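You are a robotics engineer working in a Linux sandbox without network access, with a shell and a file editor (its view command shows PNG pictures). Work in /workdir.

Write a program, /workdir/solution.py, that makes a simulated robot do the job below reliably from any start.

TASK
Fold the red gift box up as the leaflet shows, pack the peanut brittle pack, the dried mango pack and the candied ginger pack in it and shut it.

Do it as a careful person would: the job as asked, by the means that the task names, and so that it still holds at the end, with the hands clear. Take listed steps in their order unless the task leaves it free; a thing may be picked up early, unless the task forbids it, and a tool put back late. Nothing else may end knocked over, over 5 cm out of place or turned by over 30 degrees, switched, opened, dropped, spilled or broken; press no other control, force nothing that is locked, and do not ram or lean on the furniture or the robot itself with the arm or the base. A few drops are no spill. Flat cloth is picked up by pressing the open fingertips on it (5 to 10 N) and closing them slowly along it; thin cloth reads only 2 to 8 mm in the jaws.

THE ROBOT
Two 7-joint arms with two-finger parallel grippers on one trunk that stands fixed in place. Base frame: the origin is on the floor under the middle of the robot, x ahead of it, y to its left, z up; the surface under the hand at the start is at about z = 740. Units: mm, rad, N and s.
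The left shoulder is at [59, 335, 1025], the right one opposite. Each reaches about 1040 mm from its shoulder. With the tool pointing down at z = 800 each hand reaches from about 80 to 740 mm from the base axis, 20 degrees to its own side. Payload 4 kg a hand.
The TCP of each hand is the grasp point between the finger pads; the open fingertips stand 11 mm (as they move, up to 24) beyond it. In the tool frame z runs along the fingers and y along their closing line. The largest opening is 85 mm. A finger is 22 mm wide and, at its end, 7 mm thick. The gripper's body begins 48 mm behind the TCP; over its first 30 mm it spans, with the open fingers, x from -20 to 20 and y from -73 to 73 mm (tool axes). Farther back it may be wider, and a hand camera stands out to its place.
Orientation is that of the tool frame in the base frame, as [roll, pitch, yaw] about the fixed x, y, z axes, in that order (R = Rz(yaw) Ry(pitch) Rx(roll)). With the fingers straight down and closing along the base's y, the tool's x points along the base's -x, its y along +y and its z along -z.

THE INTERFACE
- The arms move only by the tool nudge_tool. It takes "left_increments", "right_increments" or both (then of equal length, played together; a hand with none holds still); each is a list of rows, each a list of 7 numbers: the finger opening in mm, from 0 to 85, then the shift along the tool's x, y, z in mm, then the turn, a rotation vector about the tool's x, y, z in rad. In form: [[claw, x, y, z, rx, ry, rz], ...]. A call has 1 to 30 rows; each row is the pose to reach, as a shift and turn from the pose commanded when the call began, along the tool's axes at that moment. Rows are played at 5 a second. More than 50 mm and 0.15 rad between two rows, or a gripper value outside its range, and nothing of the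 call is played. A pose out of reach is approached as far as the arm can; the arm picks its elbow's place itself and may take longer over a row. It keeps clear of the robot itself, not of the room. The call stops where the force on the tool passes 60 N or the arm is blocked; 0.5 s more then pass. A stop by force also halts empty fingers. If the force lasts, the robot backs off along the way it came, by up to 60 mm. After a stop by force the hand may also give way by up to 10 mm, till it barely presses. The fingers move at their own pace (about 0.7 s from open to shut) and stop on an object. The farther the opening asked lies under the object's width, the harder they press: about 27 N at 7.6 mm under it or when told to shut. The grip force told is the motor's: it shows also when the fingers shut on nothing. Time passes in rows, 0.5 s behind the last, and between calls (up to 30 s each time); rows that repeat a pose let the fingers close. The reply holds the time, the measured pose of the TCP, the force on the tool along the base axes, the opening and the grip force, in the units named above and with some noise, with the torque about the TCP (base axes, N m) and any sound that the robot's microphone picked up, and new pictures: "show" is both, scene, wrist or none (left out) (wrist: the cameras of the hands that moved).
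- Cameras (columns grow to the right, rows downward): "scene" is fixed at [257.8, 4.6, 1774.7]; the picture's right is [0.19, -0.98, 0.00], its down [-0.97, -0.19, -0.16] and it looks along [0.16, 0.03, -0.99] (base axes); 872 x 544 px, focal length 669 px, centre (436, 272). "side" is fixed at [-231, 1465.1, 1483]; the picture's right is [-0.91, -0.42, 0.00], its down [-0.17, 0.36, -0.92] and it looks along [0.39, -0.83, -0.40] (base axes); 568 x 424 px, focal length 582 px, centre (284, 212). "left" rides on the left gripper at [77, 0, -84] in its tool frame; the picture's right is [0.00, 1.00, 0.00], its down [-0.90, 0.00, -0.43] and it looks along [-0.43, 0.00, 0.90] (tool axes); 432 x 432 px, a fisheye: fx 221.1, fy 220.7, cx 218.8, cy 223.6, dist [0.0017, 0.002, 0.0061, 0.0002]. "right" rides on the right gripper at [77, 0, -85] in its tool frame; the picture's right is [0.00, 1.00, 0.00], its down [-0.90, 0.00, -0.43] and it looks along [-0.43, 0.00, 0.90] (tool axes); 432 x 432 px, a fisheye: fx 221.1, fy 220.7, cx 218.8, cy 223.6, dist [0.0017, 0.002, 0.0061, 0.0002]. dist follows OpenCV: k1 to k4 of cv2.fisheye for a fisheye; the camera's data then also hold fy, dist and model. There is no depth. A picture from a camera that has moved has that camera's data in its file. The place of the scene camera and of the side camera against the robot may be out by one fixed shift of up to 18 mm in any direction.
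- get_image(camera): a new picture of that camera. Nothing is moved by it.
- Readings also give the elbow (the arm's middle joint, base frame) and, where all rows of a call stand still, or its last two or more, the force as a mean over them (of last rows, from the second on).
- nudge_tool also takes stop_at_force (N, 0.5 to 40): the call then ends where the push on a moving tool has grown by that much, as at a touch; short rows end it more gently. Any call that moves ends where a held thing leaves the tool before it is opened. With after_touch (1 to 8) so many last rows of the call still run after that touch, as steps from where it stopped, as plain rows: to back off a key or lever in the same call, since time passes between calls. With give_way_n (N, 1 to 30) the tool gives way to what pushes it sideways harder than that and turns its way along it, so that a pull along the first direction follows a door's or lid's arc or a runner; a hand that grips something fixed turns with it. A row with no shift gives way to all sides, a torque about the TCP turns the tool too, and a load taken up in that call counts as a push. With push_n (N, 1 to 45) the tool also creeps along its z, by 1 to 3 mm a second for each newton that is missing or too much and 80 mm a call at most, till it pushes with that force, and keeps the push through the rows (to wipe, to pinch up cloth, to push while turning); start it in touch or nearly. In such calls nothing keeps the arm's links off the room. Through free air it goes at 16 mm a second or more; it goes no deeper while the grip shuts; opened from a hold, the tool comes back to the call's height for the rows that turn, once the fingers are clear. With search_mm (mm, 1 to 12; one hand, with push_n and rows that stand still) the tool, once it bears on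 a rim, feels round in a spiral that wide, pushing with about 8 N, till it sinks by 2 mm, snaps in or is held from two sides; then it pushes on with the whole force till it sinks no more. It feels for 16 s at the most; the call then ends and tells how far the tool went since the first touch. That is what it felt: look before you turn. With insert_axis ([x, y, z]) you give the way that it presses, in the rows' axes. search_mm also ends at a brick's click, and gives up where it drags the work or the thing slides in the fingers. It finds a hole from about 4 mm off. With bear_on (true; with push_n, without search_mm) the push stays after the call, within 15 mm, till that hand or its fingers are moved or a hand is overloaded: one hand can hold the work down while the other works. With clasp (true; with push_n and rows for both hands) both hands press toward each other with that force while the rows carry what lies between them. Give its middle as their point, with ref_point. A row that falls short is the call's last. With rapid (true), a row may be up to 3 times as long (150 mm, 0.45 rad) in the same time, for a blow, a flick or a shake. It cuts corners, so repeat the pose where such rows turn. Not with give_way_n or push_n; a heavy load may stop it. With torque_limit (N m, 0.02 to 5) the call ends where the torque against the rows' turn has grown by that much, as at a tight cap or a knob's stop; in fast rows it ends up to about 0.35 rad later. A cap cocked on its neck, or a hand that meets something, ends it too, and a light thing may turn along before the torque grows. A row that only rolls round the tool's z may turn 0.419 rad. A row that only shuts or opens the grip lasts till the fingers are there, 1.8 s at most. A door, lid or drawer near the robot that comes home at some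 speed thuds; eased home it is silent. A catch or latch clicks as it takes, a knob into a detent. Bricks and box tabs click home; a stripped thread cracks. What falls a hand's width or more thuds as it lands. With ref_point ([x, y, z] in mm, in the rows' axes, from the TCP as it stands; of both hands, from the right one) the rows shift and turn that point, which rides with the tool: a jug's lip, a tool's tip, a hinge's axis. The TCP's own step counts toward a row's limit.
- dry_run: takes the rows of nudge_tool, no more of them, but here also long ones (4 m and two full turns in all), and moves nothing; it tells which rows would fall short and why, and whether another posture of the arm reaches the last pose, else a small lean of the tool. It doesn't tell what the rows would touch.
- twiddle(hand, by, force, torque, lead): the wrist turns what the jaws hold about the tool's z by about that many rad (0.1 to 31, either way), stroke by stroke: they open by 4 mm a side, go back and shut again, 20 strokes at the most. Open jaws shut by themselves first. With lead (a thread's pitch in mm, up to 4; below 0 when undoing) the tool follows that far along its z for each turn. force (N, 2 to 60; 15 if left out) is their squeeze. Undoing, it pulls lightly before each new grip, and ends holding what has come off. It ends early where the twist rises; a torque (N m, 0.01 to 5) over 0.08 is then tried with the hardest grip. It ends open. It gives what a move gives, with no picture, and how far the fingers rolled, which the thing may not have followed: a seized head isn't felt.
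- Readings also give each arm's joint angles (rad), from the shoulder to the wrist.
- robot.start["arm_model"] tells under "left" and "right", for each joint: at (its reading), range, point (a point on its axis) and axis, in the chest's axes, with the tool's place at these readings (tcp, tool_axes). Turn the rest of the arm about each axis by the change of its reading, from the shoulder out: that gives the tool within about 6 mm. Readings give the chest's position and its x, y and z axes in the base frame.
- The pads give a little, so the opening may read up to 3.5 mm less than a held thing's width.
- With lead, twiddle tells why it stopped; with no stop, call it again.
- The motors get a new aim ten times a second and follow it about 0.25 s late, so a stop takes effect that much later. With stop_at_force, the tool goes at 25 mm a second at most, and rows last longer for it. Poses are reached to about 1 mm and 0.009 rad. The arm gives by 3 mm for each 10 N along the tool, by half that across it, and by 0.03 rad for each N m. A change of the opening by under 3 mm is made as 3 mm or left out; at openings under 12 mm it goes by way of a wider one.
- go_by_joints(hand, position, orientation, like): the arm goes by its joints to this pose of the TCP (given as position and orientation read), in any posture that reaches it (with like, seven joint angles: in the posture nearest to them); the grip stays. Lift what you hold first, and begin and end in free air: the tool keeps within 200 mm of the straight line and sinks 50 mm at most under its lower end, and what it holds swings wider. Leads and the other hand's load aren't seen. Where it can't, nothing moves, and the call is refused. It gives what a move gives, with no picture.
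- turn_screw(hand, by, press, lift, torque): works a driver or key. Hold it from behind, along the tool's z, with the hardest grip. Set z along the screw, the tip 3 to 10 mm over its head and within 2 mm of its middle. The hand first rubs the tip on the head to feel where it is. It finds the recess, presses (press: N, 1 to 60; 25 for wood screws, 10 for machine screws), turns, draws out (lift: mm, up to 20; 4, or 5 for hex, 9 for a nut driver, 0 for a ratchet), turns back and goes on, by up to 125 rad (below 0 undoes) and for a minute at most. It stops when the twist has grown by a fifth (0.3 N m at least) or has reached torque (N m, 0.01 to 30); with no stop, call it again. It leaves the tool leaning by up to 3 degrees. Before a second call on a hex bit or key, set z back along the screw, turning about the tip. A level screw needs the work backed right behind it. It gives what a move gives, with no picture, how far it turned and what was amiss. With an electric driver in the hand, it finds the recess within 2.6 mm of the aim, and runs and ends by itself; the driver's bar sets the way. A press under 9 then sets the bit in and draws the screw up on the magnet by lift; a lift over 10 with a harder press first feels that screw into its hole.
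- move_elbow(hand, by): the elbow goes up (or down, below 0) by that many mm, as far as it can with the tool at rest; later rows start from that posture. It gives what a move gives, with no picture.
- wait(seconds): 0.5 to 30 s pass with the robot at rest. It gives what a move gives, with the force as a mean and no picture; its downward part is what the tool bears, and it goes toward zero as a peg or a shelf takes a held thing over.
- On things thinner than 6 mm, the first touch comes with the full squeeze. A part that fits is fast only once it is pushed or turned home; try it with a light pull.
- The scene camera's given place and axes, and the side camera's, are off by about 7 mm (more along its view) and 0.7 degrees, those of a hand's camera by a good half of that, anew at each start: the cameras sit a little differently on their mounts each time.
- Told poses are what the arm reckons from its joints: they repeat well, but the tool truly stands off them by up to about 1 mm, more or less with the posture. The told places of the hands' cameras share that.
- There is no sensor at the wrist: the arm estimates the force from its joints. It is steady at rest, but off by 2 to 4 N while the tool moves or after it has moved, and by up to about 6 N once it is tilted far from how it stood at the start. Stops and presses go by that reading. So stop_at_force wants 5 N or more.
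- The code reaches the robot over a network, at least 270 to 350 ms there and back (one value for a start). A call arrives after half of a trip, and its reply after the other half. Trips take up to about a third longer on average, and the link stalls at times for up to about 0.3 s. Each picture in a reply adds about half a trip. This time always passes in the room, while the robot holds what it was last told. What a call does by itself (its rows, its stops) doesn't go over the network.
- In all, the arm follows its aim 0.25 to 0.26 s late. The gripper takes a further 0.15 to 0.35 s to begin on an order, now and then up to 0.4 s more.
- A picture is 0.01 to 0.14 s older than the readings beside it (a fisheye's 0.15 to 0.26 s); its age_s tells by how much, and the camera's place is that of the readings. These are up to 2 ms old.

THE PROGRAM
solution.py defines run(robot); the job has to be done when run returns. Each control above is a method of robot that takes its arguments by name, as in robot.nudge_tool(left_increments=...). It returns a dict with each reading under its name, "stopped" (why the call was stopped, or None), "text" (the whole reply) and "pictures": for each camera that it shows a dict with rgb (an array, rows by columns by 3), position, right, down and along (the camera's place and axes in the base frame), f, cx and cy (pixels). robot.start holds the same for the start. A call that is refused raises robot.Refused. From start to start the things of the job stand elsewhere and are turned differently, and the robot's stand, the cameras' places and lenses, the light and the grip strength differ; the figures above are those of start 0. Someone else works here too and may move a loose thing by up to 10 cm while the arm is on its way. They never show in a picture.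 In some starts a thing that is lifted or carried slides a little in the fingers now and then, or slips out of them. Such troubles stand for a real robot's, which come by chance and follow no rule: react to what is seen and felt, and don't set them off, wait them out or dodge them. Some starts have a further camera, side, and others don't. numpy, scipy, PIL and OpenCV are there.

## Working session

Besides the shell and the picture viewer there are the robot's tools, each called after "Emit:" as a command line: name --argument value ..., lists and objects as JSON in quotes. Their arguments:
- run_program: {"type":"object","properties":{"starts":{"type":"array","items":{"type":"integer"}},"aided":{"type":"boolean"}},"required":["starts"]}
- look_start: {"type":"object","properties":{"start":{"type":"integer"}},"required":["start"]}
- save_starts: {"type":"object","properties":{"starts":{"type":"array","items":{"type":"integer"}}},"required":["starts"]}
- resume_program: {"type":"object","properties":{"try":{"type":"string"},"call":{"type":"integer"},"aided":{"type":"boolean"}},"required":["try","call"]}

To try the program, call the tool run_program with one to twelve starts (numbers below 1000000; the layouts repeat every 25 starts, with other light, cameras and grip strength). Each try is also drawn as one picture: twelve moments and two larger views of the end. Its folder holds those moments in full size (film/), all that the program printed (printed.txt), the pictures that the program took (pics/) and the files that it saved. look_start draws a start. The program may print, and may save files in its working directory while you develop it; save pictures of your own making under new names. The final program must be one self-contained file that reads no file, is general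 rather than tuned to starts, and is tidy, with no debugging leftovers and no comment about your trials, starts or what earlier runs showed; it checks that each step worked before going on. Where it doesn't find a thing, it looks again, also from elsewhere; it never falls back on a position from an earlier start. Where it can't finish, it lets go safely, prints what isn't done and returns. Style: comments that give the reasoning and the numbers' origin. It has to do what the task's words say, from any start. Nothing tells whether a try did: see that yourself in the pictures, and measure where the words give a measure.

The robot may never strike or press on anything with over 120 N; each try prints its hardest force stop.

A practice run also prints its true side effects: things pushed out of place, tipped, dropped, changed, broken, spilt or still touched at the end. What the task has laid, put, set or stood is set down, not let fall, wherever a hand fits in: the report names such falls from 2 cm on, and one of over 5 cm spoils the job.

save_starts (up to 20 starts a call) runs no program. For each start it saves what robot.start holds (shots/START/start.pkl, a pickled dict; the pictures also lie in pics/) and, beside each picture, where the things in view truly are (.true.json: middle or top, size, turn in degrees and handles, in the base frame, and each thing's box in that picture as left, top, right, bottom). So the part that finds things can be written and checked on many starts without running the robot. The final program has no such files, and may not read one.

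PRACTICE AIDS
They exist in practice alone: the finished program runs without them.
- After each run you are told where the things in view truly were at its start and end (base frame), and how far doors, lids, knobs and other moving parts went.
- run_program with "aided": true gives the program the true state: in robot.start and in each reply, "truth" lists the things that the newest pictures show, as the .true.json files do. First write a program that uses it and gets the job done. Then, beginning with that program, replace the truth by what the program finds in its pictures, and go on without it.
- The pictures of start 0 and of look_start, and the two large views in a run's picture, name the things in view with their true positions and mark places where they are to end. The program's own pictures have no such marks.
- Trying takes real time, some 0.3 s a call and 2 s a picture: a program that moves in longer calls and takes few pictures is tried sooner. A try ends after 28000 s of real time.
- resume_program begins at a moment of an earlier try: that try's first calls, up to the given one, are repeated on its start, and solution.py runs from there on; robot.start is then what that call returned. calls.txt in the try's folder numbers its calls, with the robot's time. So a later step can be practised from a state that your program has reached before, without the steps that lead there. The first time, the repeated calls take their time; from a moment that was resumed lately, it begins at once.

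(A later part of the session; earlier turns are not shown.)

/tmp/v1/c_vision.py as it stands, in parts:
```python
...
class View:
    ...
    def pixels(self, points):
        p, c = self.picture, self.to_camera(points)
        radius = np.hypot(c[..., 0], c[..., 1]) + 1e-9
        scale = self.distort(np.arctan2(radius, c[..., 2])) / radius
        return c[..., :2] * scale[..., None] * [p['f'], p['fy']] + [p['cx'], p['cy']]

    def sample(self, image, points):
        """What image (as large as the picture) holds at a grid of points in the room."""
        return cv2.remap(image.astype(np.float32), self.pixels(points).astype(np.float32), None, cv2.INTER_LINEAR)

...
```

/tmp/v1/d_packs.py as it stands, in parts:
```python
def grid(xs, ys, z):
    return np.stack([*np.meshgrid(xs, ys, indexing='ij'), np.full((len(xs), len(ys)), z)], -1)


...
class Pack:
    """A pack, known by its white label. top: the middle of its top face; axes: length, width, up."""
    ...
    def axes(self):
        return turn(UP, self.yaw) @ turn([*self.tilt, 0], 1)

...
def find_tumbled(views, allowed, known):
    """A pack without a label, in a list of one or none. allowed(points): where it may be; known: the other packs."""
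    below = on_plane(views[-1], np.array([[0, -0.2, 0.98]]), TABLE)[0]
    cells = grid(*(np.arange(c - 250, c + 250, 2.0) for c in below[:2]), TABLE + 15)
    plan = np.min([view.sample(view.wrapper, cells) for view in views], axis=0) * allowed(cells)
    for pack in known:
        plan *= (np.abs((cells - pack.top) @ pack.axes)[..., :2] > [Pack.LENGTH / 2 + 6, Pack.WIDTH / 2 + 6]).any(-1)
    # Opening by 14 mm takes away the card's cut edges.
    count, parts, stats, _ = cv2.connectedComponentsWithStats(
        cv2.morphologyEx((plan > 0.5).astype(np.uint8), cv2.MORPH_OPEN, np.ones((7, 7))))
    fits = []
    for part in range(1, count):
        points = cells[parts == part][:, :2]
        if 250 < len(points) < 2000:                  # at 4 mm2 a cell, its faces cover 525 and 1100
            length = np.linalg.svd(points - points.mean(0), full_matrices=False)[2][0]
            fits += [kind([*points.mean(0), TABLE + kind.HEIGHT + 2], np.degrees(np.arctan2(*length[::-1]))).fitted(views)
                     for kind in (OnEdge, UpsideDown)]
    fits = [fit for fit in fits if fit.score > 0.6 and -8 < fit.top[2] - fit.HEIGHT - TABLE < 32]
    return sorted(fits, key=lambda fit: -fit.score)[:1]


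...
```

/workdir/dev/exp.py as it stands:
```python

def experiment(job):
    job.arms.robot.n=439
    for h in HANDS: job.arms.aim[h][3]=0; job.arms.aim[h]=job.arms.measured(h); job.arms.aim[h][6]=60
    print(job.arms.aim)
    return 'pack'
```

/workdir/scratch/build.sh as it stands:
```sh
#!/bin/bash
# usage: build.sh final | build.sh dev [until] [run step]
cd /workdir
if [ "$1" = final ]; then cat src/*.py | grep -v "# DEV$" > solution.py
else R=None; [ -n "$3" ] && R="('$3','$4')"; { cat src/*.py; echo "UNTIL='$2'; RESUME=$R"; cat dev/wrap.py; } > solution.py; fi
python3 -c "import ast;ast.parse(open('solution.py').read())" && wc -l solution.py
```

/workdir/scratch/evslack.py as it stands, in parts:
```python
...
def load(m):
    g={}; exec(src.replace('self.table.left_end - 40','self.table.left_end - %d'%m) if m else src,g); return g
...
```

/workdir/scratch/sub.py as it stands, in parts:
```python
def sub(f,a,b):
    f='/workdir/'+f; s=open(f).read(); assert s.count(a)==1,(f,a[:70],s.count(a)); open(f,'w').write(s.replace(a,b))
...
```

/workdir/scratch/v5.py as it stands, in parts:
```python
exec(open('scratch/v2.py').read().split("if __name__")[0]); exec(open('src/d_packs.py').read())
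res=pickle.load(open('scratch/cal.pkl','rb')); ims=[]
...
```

```bash
cd /workdir; timeout 550 python3 scratch/evin.py '048_*'; ls runs/048_start5 runs/048_start5/pics | head -80
```

```text
/048_start5 446 ([('Pac', ([48., -7., 21.]), 0.94)], 'odd', [], 'true', [([47., -6., 13.])])
/048_start5 481 ([('Pac', ([-14., -9., 22.]), 0.96), ('Pac', ([48., -8., 21.]), 0.94)], 'odd', [], 'true', [([48., -6., 13.]), ([-15., -8., 13.])])
/048_start5 519 ([('Pac', ([53., -8., 21.]), 0.92), ('Pac', ([10., -9., 21.]), 0.85)], 'odd', [('Ups', ([-23., -6., 43.]), 0.66)], 'true', [([51., -7., 13.]), ([-31., -8., 24.]), ([ 9., -8., 13.])])
/048_start5 532 ([('Pac', ([52., -8., 22.]), 0.92), ('Pac', ([10., -9., 21.]), 0.84)], 'odd', [('Ups', ([-24., -5., 41.]), 0.65)], 'true', [([51., -7., 13.]), ([-31., -8., 24.]), ([ 9., -8., 13.])])
/048_start5 545 ([('Pac', ([52., -8., 21.]), 0.92), ('Pac', ([ 9., -9., 21.]), 0.84)], 'odd', [('Ups', ([-23., -5., 44.]), 0.65)], 'true', [([50., -7., 13.]), ([-32., -8., 24.]), ([ 8., -8., 13.])])
/048_start5 560 ([('Pac', ([53., -8., 21.]), 0.92), ('Pac', ([10., -9., 21.]), 0.85)], 'odd', [('Ups', ([-22., -5., 43.]), 0.63)], 'true', [([51., -7., 13.]), ([-31., -8., 24.]), ([ 9., -7., 13.])])
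/048_start5 568 ([('Pac', ([52., -8., 22.]), 0.92), ('Pac', ([ 9., -9., 21.]), 0.84)], 'odd', [('Ups', ([-23., -5., 43.]), 0.63)], 'true', [([50., -7., 13.]), ([-32., -8., 24.]), ([ 8., -7., 13.])])
/048_start5 581 ([('Pac', ([53., -9., 21.]), 0.92), ('Pac', ([10., -9., 20.]), 0.85)], 'odd', [('Ups', ([-23., -5., 41.]), 0.64)], 'true', [([51., -7., 13.]), ([-31., -8., 24.]), ([ 9., -7., 13.])])
/048_start5 594 ([('Pac', ([53., -8., 21.]), 0.92), ('Pac', ([10., -9., 20.]), 0.85)], 'odd', [('Ups', ([-24., -5., 40.]), 0.66)], 'true', [([51., -7., 13.]), ([-31., -8., 24.]), ([ 9., -7., 13.])])
/048_start5 607 ([('Pac', ([53., -8., 22.]), 0.92), ('Pac', ([10., -9., 21.]), 0.85)], 'odd', [('Ups', ([-22., -5., 45.]), 0.65)], 'true', [([51., -7., 13.]), ([-31., -8., 24.]), ([ 9., -8., 13.])])
runs/048_start5:
calls.txt
ck_pack.pkl
cks.txt
data.pkl
dbg.txt
film
film.png
joints.txt
log.txt
pics
printed.txt
solution.py

runs/048_start5/pics:
493_left.json
493_left.png
495_left.json
495_left.png
498_right.json
498_right.png
500_right.json
500_right.png
503_right.json
503_right.png
505_right.json
505_right.png
507_right.json
507_right.png
509_right.json
509_right.png
511_right.json
511_right.png
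513_right.json
513_right.png
515_right.json
515_right.png
521_left.json
521_left.png
522_right.json
522_right.png
530_left.json
530_left.png
532_left.json
532_left.png
535_right.json
535_right.png
537_right.json
537_right.png
539_right.json
539_right.png
541_right.json
541_right.png
543_right.json
543_right.png
545_right.json
545_right.png
547_right.json
547_right.png
549_right.json
549_right.png
556_right.json
556_right.png
562_left.json
562_left.png
563_right.json
563_right.png
569_left.json
569_left.png
571_left.json
571_left.png
575_right.json
575_right.png
583_left.json
583_left.png
585_left.json
585_left.png
588_right.json
588_right.png
596_left.json
```

```bash
cd /workdir; cat > scratch/t48.py <<'E'
import sys,glob,pickle,numpy as np,cv2
np.set_printoptions(precision=1,suppress=True)
G={}; exec(''.join(l for f in sorted(glob.glob('/workdir/src/*.py')) for l in open(f) if not l.rstrip().endswith('# DEV')),G)
D=pickle.load(open('/workdir/runs/048_start5/data.pkl','rb')); P=D['pics']
for a,b in zip(P,P[1:]):
    if a['cam']==b['cam']=='left' and b['n']==519:
        V=[G['View']({**p['pic'],'rgb':cv2.imdecode(p['pic']['rgb'],1)},D['mounts']['left']) for p in (a,b)]
        im=np.hstack([v.rgb[...,::-1] for v in V]); w=np.hstack([np.dstack([v.wrapper*255]*3) for v in V])
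        cv2.imwrite('/workdir/scratch/t48.png',cv2.resize(np.vstack([im,w]).astype(np.uint8),None,fx=1.5,fy=1.5))
E
python3 scratch/t48.py
```

```text
(no output)
```

View /workdir/scratch/t48.png

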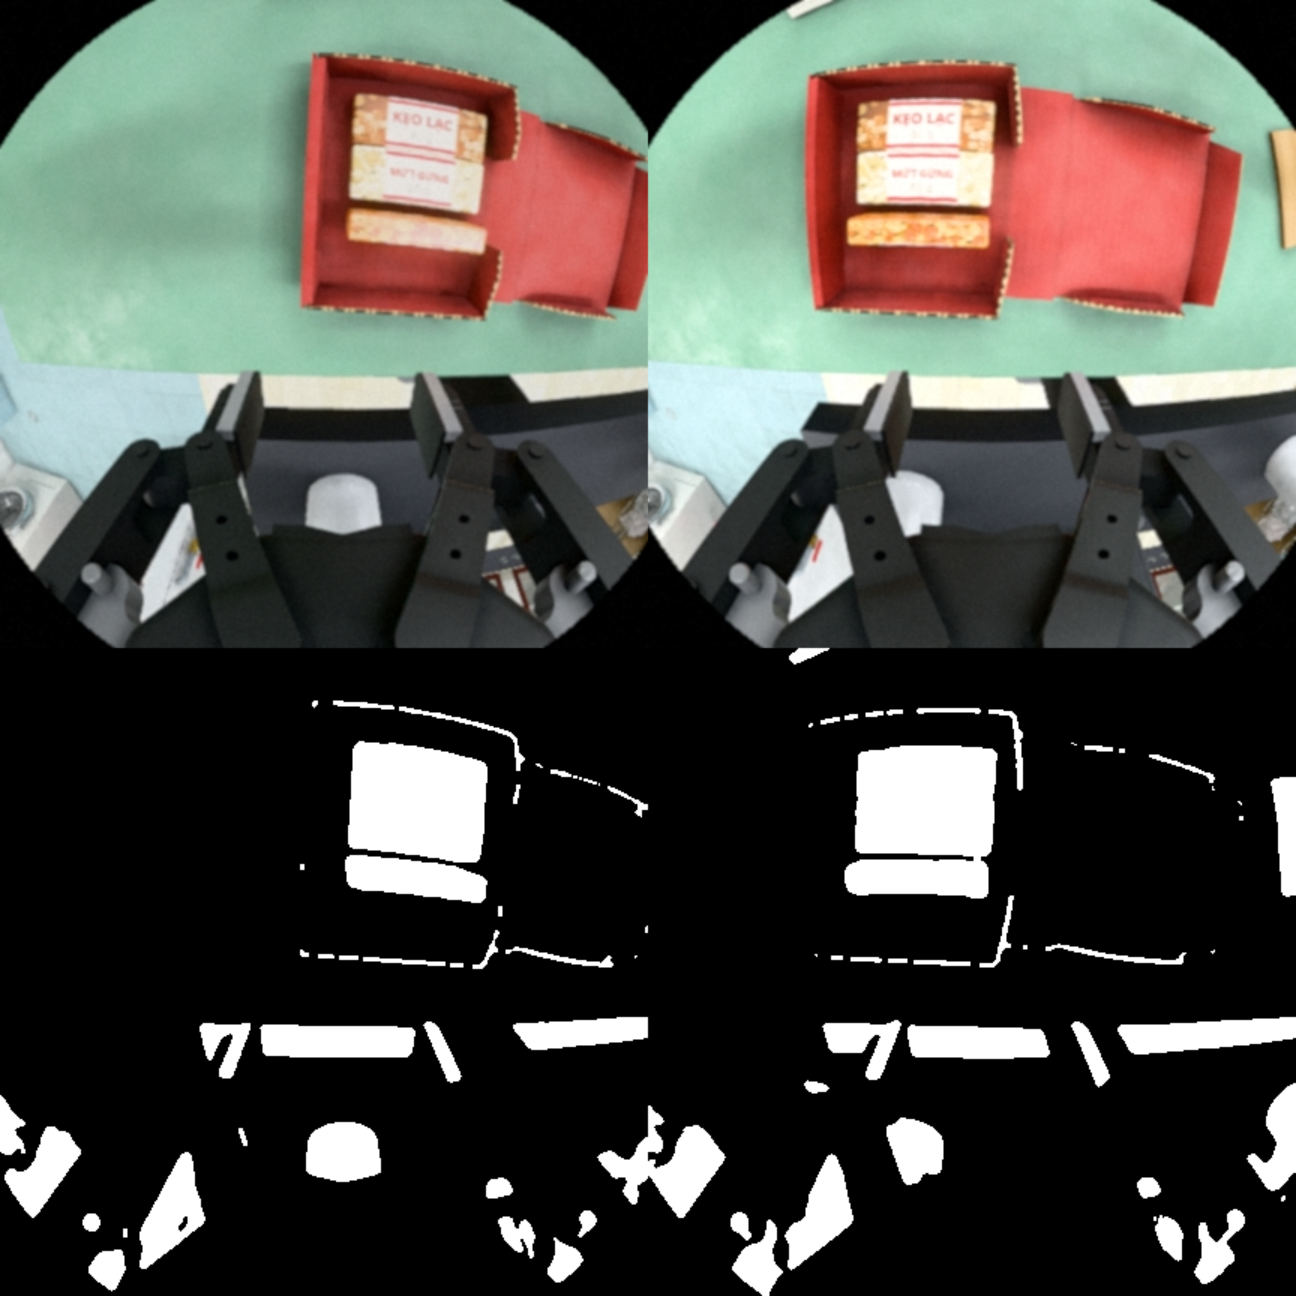

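```bash
cd /workdir; cp -r src dev/src_048; cat > /tmp/e.py <<'E'
from sub import *
sub('src/d_packs.py','''    plan = np.min([view.sample(view.wrapper, cells) for view in views], axis=0) * allowed(cells)
    for pack in known:
        plan *= (np.abs((cells - pack.top) @ pack.axes)[..., :2] > [Pack.LENGTH / 2 + 6, Pack.WIDTH / 2 + 6]).any(-1)
''','''    for pack in known:                                # wiped out, or they would pass for a part of its outline
        block = np.array([grid([-55, 0, 55], [-23, 23], z) for z in (0, -Pack.HEIGHT)]).reshape(-1, 3) @ pack.axes.T + pack.top
        for view in views:
            cv2.fillConvexPoly(view.wrapper, cv2.convexHull(view.pixels(block).round().astype(np.int32)), 0)
    plan = np.min([view.sample(view.wrapper, cells) for view in views], axis=0) * allowed(cells)
''')
E
PYTHONPATH=scratch python3 /tmp/e.py; timeout 550 python3 scratch/evin.py '048_*'
```

```text
/048_start5 446 ([('Pac', ([48., -7., 21.]), 0.94)], 'odd', [], 'true', [([47., -6., 13.])])
/048_start5 481 ([('Pac', ([-14., -9., 22.]), 0.96), ('Pac', ([48., -8., 21.]), 0.94)], 'odd', [], 'true', [([48., -6., 13.]), ([-15., -8., 13.])])
/048_start5 519 ([('Pac', ([53., -8., 21.]), 0.92), ('Pac', ([10., -9., 21.]), 0.85)], 'odd', [('OnE', ([-31., -8., 45.]), 0.99)], 'true', [([51., -7., 13.]), ([-31., -8., 24.]), ([ 9., -8., 13.])])
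/048_start5 532 ([('Pac', ([52., -8., 22.]), 0.92), ('Pac', ([10., -9., 21.]), 0.84)], 'odd', [('OnE', ([-31., -8., 46.]), 0.99)], 'true', [([51., -7., 13.]), ([-31., -8., 24.]), ([ 9., -8., 13.])])
/048_start5 545 ([('Pac', ([52., -8., 21.]), 0.92), ('Pac', ([ 9., -9., 21.]), 0.84)], 'odd', [('OnE', ([-32., -8., 45.]), 0.99)], 'true', [([50., -7., 13.]), ([-32., -8., 24.]), ([ 8., -8., 13.])])
/048_start5 560 ([('Pac', ([53., -8., 21.]), 0.92), ('Pac', ([10., -9., 21.]), 0.85)], 'odd', [('OnE', ([-31., -7., 45.]), 0.99)], 'true', [([51., -7., 13.]), ([-31., -8., 24.]), ([ 9., -7., 13.])])
/048_start5 568 ([('Pac', ([52., -8., 22.]), 0.92), ('Pac', ([ 9., -9., 21.]), 0.84)], 'odd', [('OnE', ([-32., -8., 45.]), 0.99)], 'true', [([50., -7., 13.]), ([-32., -8., 24.]), ([ 8., -7., 13.])])
/048_start5 581 ([('Pac', ([53., -9., 21.]), 0.92), ('Pac', ([10., -9., 20.]), 0.85)], 'odd', [('OnE', ([-31., -8., 45.]), 0.98)], 'true', [([51., -7., 13.]), ([-31., -8., 24.]), ([ 9., -7., 13.])])
/048_start5 594 ([('Pac', ([53., -8., 21.]), 0.92), ('Pac', ([10., -9., 20.]), 0.85)], 'odd', [('OnE', ([-31., -8., 45.]), 0.99)], 'true', [([51., -7., 13.]), ([-31., -8., 24.]), ([ 9., -7., 13.])])
/048_start5 607 ([('Pac', ([53., -8., 22.]), 0.92), ('Pac', ([10., -9., 21.]), 0.85)], 'odd', [('OnE', ([-31., -8., 45.]), 0.99)], 'true', [([51., -7., 13.]), ([-31., -8., 24.]), ([ 9., -8., 13.])])
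```

```bash
cd /workdir; (timeout 560 python3 scratch/evin.py '047_start[24]*' | grep -v "'odd', \[\]" | cut -c1-250) ; scratch/build.sh dev none 039 pack; cat dev/exp.py >> solution.py
```

```text
1515 solution.py
```

Emit:
resume_program --try "039_start5" --call 439 --aided true

```text
start 5: the program ran to its end; ended at 1081 s after 148 calls; force stops 0; side effects: none; picture: runs/049_start5/film.png
truly, at the start (base frame, mm): red gift box middle [461.0, 304.0, 741.0], turned 179.0 degrees; peanut brittle pack middle [481.0, -107.0, 758.0], turned -159.0 degrees; red gift box inside top [461.0, 303.0, 743.0], turned 179.0 degrees; dried mango pack middle [508.0, -180.0, 758.0], turned -159.0 degrees; candied ginger pack middle [536.0, -253.0, 758.0], turned -159.0 degrees; red gift box back wall middle [459.0, 206.0, 741.0], turned to -0.0 degrees (shut 90.0, open 0.0); red gift box left back ear middle [575.0, 205.0, 741.0], turned to 0.0 degrees (shut 90.0, open 0.0); red gift box lid middle [458.0, 113.0, 741.0], turned to -0.0 degrees (shut 90.0, open 0.0); red gift box left side middle [576.0, 303.0, 741.0], turned to 0.0 degrees (shut 90.0, open 0.0); red gift box left lid wing middle [563.0, 109.0, 741.0], turned to 0.0 degrees (shut 90.0, open 0.0); gift box leaflet middle [749.0, 218.0, 873.0], turned -79.0 degrees; red gift box right back ear middle [344.0, 208.0, 741.0], turned to 0.0 degrees (shut 90.0, open 0.0); sweets board middle [508.0, -180.0, 744.0], turned -159.0 degrees; red gift box right side middle [345.0, 306.0, 741.0], turned to 0.0 degrees (shut 90.0, open 0.0); red gift box right lid wing middle [352.0, 112.0, 741.0], turned to 0.0 degrees (shut 90.0, open 0.0); red gift box front wall middle [462.0, 403.0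, 741.0], turned to -0.0 degrees (shut 90.0, open 0.0)
truly, at the end (base frame, mm): red gift box middle [431.0, 288.0, 741.0], turned 177.0 degrees; peanut brittle pack middle [482.0, 278.0, 753.0], turned -92.0 degrees; red gift box inside top [431.0, 286.0, 743.0], turned 177.0 degrees; dried mango pack middle [400.0, 282.0, 764.0], turned -93.0 degrees; candied ginger pack middle [439.0, 281.0, 753.0], turned -92.0 degrees; red gift box wall top middle [434.0, 359.0, 790.0], turned to 84.3 degrees (shut 90.0, open 0.0); red gift box front wall middle [435.0, 362.0, 766.0], turned to 89.4 degrees (shut 90.0, open 0.0); red gift box inner wall middle [434.0, 355.0, 767.0], turned to 94.8 degrees (shut 90.0, open 0.0); red gift box lid flap middle [434.0, 350.0, 773.0], turned to 87.9 degrees (shut 90.0, open 0.0); red gift box right back ear middle [363.0, 220.0, 766.0], turned to 89.4 degrees (shut 90.0, open 0.0); red gift box back wall middle [427.0, 213.0, 766.0], turned to 87.3 degrees (shut 90.0, open 0.0); red gift box right side middle [339.0, 292.0, 766.0], turned to 89.3 degrees (shut 90.0, open 0.0); red gift box right lid wing middle [346.0, 288.0, 773.0], turned to 97.4 degrees (shut 90.0, open 0.0); red gift box left back ear middle [492.0, 214.0, 766.0], turned to 89.4 degrees (shut 90.0, open 0.0); red gift box lid middle [431.0, 281.0, 791.0], turned to 91.6 degrees (shut 90.0, open 0.0); red gift box left lid wing middle [516.0, 280.0, 773.0], turned to 96.7 degrees (shut 90.0, open 0.0)
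truly, parts that move: red gift box back wall turns from 90 (shut) to 0 (open) degrees: -0 at the start, -0 to 90.5 on the way, 87.3 at the end; red gift box left back ear turns from 90 (shut) to 0 (open) degrees: 0 at the start, 0 to 90.5 on the way, 89.4 at the end; red gift box lid turns from 90 (shut) to 0 (open) degrees: -0 at the start, -2 to 91.6 on the way, 91.6 at the end; red gift box left side turns from 90 (shut) to 0 (open) degrees: 0 at the start, 0 to 89.3 on the way, 89.3 at the end; red gift box left lid wing turns from 90 (shut) to 0 (open) degrees: 0 at the start, 0 to 96.8 on the way, 96.7 at the end; red gift box right back ear turns from 90 (shut) to 0 (open) degrees: 0 at the start, 0 to 90.1 on the way, 89.4 at the end; red gift box right side turns from 90 (shut) to 0 (open) degrees: 0 at the start, 0 to 89.3 on the way, 89.3 at the end; red gift box right lid wing turns from 90 (shut) to 0 (open) degrees: 0 at the start, 0 to 97.5 on the way, 97.4 at the end
```

```bash
cd /workdir; cp -r src dev/src_049; scratch/build.sh dev none; timeout 280 python3 scratch/mock.py 2 | tail -5; cat dev/wrap.py; cat scratch/last.sh
```

```text
1515 solution.py
placed [-53.   7.  49.]
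DONE
end c425 t798 elbow (0, 'wait') end 785.0

t 797.5999999999996 {}

# ================= dev wrapper =================
import builtins, os, pickle, time, traceback
np.set_printoptions(precision=1, suppress=True, linewidth=170)
def print(*a,**k):
    a=[re.sub('; the commanded.*|np.float64|array','',str(q)) for q in a]
    with open('log.txt','a') as f: builtins.print(*a,file=f,**k)
def dbg(*a):
    with open('dbg.txt','a') as f: builtins.print(*a,file=f)
SHORT={'far':'F','near':'N','side':'s','front':'f','back':'b','ear':'e','wall':'w','lid':'L','wing':'wg','flap':'fl','top':'t','inner':'i'}
def short(n): return ''.join(SHORT.get(w,w) for w in n.split())
class Spy:
    def __init__(s,robot):
        s.r=robot; s.start=robot.start; s.Refused=robot.Refused; s.n=0; s.fresh={}; s.pics=[]; s.looks=[]; s.elbow=(0,''); s.clock=robot.start['clock']
    def __getattr__(s,name):
        f=getattr(s.r,name)
        def g(**k):
            r=f(**k); s.n+=1; s.clock=r.get('clock',s.clock)
            if r.get('pictures'):
                for t in r.get('truth',[]) or []: s.fresh[t['name'].replace('red gift box ','')]=t
                for c,p in r['pictures'].items(): s.pics.append(dict(n=s.n,cam=c,pic={**p,'rgb':cv2.imencode('.png',p['rgb'])[1]},truth=r.get('truth')))
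            extra=[l for l in r['text'].split('\n') if l.startswith('heard') or 'out of reach' in l or 'leant' in l]
            who=[q.name for q in traceback.extract_stack() if q.name not in ('g','go','move','act','<lambda>')][-1]
            if 'left_elbow' in r and name!='get_image':
                with open('joints.txt','a') as fj: builtins.print(s.n,who,*[(h[0],np.round(r[h+'_position']).astype(int).tolist(),np.round(r[h+'_joint angles'],1).tolist(),np.round(r[h+'_elbow']).astype(int).tolist()) for h in HANDS],file=fj)
            if 'left_elbow' in r: s.elbow=max(s.elbow,(r['left_elbow'][1],who))
            if extra: print('  TEXT c%d'%s.n,who,re.sub('approached as far as the arm can: row \\d+ |\\(1 is at the shoulder\\)','',' | '.join(extra))[:110])
            if r.get('stopped'):
                print('  STOP c%d'%s.n,who,r['stopped'][15:75])
                if 'held thing' not in r['stopped']: dbg('STOP c%d'%s.n,r['text'])
            return r
        return g
def true_state(job):
    T=job.arms.robot.fresh; m=job.box.mirror; ang={}
    for k,t in T.items():
        if 'now' in t:
            n=k.replace('lid wing','wing').replace('lid flap','flap').replace('left','far' if m>0 else 'near').replace('right','near' if m>0 else 'far')
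            ang[n]=t['now']
    pts=[]
    for n,p in (('left side',(91.5*m,0)),('right side',(-91.5*m,0)),('front wall',(0,74.1)),('back wall',(0,-74.1))):
        if n in T and 'pivot' in T[n]: pts.append((p,job.box.from_room(T[n]['pivot'])[:2]))
    e=None
    if len(pts)>=3:
        A=np.array([p[0] for p in pts],float); Bq=np.array([p[1] for p in pts],float); a=A-A.mean(0); q=Bq-Bq.mean(0)
        e=np.r_[Bq.mean(0)-A.mean(0),np.degrees(np.arctan2((a[:,0]*q[:,1]-a[:,1]*q[:,0]).sum(),(a*q).sum()))]
    elif 'red gift box' in T: e=job.box.from_room(T['red gift box']['centre'])[:2]
    return e,ang
_look=Workplace.look
def look(s,*o,**k):
    spy=s.arms.robot; V=k.get('views')
    if not V: spy.fresh={}; V=[s.arms.view(h) for h in HANDS]
    before=s.box.copy(); spy.looks.append(dict(n=spy.n,pose=before.pose,mirror=before.mirror,angles=before.angles,outcomes=o))
    try: moved=_look(s,*o,views=V)
    except Upset: print('  LOOK FAILED c%d'%spy.n); raise
    e,ang=true_state(s); said=s.__dict__.setdefault('said',{}); out=[]
    for n in CREASES:
        a=s.box.angles[n]; t=ang.get(n)
        if abs(a-said.get(n,(0,0))[0])>6 or (t is not None and abs(t-said.get(n,(0,0))[1])>4):
            said[n]=(a,a if t is None else t); out.append('%s=%.0f'%(short(n),a)+('' if t is None else '/%.0f'%t))
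    c=s.box.cost(V); line=' c%d t%.0f cost%.2f mv%.0f'%(spy.n,spy.clock,c,moved)+('' if e is None else ' e'+','.join('%.1f'%v for v in e))+' '+' '.join(out)
    dbg(line)
    if o or c>0.12 or moved>5 or (e is not None and np.abs(e).max()>2.5): print(line)
    return moved
Workplace.look=look
def peek(s,tag,hand=None):
    spy=s.arms.robot; spy.fresh={}
    for h in HANDS: spy.get_image(camera=h)
    e,ang=true_state(s); said=s.__dict__.setdefault('peeked',{}); out=[]
    for n,t in ang.items():
        if abs(t-said.get(n,0))>1.5: said[n]=t; out.append('%s=%.0f'%(short(n),t))
    print('  .',tag,'c%d'%spy.n,'e',e,'tilt',spy.fresh.get('red gift box',{}).get('tilt'),*[('F',(s.arms.force(h)@s.box.axes).round().astype(int).tolist(),s.lag(h).round().astype(int).tolist()) for h in ([hand] if hand else (s.front,s.back))],' '.join(out))
Workplace.peek=peek
def checkpoint(job,name):
    spy=job.arms.robot
    st={k:v for k,v in job.__dict__.items() if k not in ('arms','box','table')}
    pickle.dump(dict(n=spy.n,st=st,box=job.box and (job.box.pose,job.box.mirror,job.box.angles),table=job.table and job.table.__dict__,aim=job.arms.aim,mounts=job.arms.mounts),open('ck_%s.pkl'%name,'wb'))
    with open('cks.txt','a') as f: builtins.print(name,spy.n,'t%.0f'%spy.clock,file=f)
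_slide=Workplace.slide
def slide(s,change): print(' slide',s.box.pose,change,'slack %.0f'%s.slack(s.box.pose[None,:2],s.box.pose[2])[0]); _slide(s,change)
Workplace.slide=slide
def jump(job,run,call):
    """state after the look that ended at this call of that run"""
    no=re.search(r'start(\d+)',os.getcwd()).group(1); D=pickle.load(open('/workdir/runs/%s_start%s/data.pkl'%(run,no),'rb'))
    L=[l for l in D['looks'] if l['n']>call][0]; job.box=Box(*L['pose'],L['mirror'],L['angles']); job.arms.robot.n=call
    for h in HANDS: job.arms.aim[h][3]=job.box.pose[2]; job.arms.aim[h]=job.arms.measured(h); job.arms.aim[h][6]=0
def run(robot):
    spy=Spy(robot); job=Job(spy); steps=job.steps(); names=[f.__name__ for f in steps]; k=0
    if RESUME:
        no=re.search(r'start(\d+)',os.getcwd()).group(1)
        d=pickle.load(open('/workdir/runs/%s_start%s/ck_%s.pkl'%(RESUME[0],no,RESUME[1]),'rb')); k=names.index(RESUME[1])
        job.__dict__.update(d['st']); job.box=Box(*d['box'][0],d['box'][1],d['box'][2]); job.table=TableMap.__new__(TableMap); job.table.__dict__.update(d['table'])
        job.arms.aim,job.arms.mounts,spy.n=d['aim'],d['mounts'],d['n']
        job.table.__dict__.setdefault('left_end',790)
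    try:
        if 'experiment' in globals(): k=names.index(experiment(job))
        for f in steps[k:]:
            checkpoint(job,f.__name__)
            if f.__name__==UNTIL: break
            f()
            if f.__name__=='survey': print('box',job.box.pose,job.box.mirror,'board',job.board,'e',true_state(job)[0],'slack %.0f'%job.slack(job.box.pose[None,:2],job.box.pose[2])[0])
        else: print('DONE')
    except Exception as ex:
        print('FAILED',repr(ex)[:200]) if isinstance(ex,(Failed,Upset)) else print(traceback.format_exc()[-700:])
    print('end c%d t%.0f'%(spy.n,spy.clock),'elbow',spy.elbow,'end',job.table and job.table.left_end)
    pickle.dump(dict(pics=spy.pics,mounts=job.arms.mounts,looks=getattr(spy,'looks',[])),open('data.pkl','wb'))
#!/bin/bash
n=$(ls /workdir/runs | tail -1 | cut -d_ -f1); for d in /workdir/runs/${n}_*; do echo "# $d"; grep -v -E "${2:-^$}" $d/log.txt | cut -c1-170 | awk '/out of reach/{if(++k>3)next}1' | head -${1:-40}; done
```

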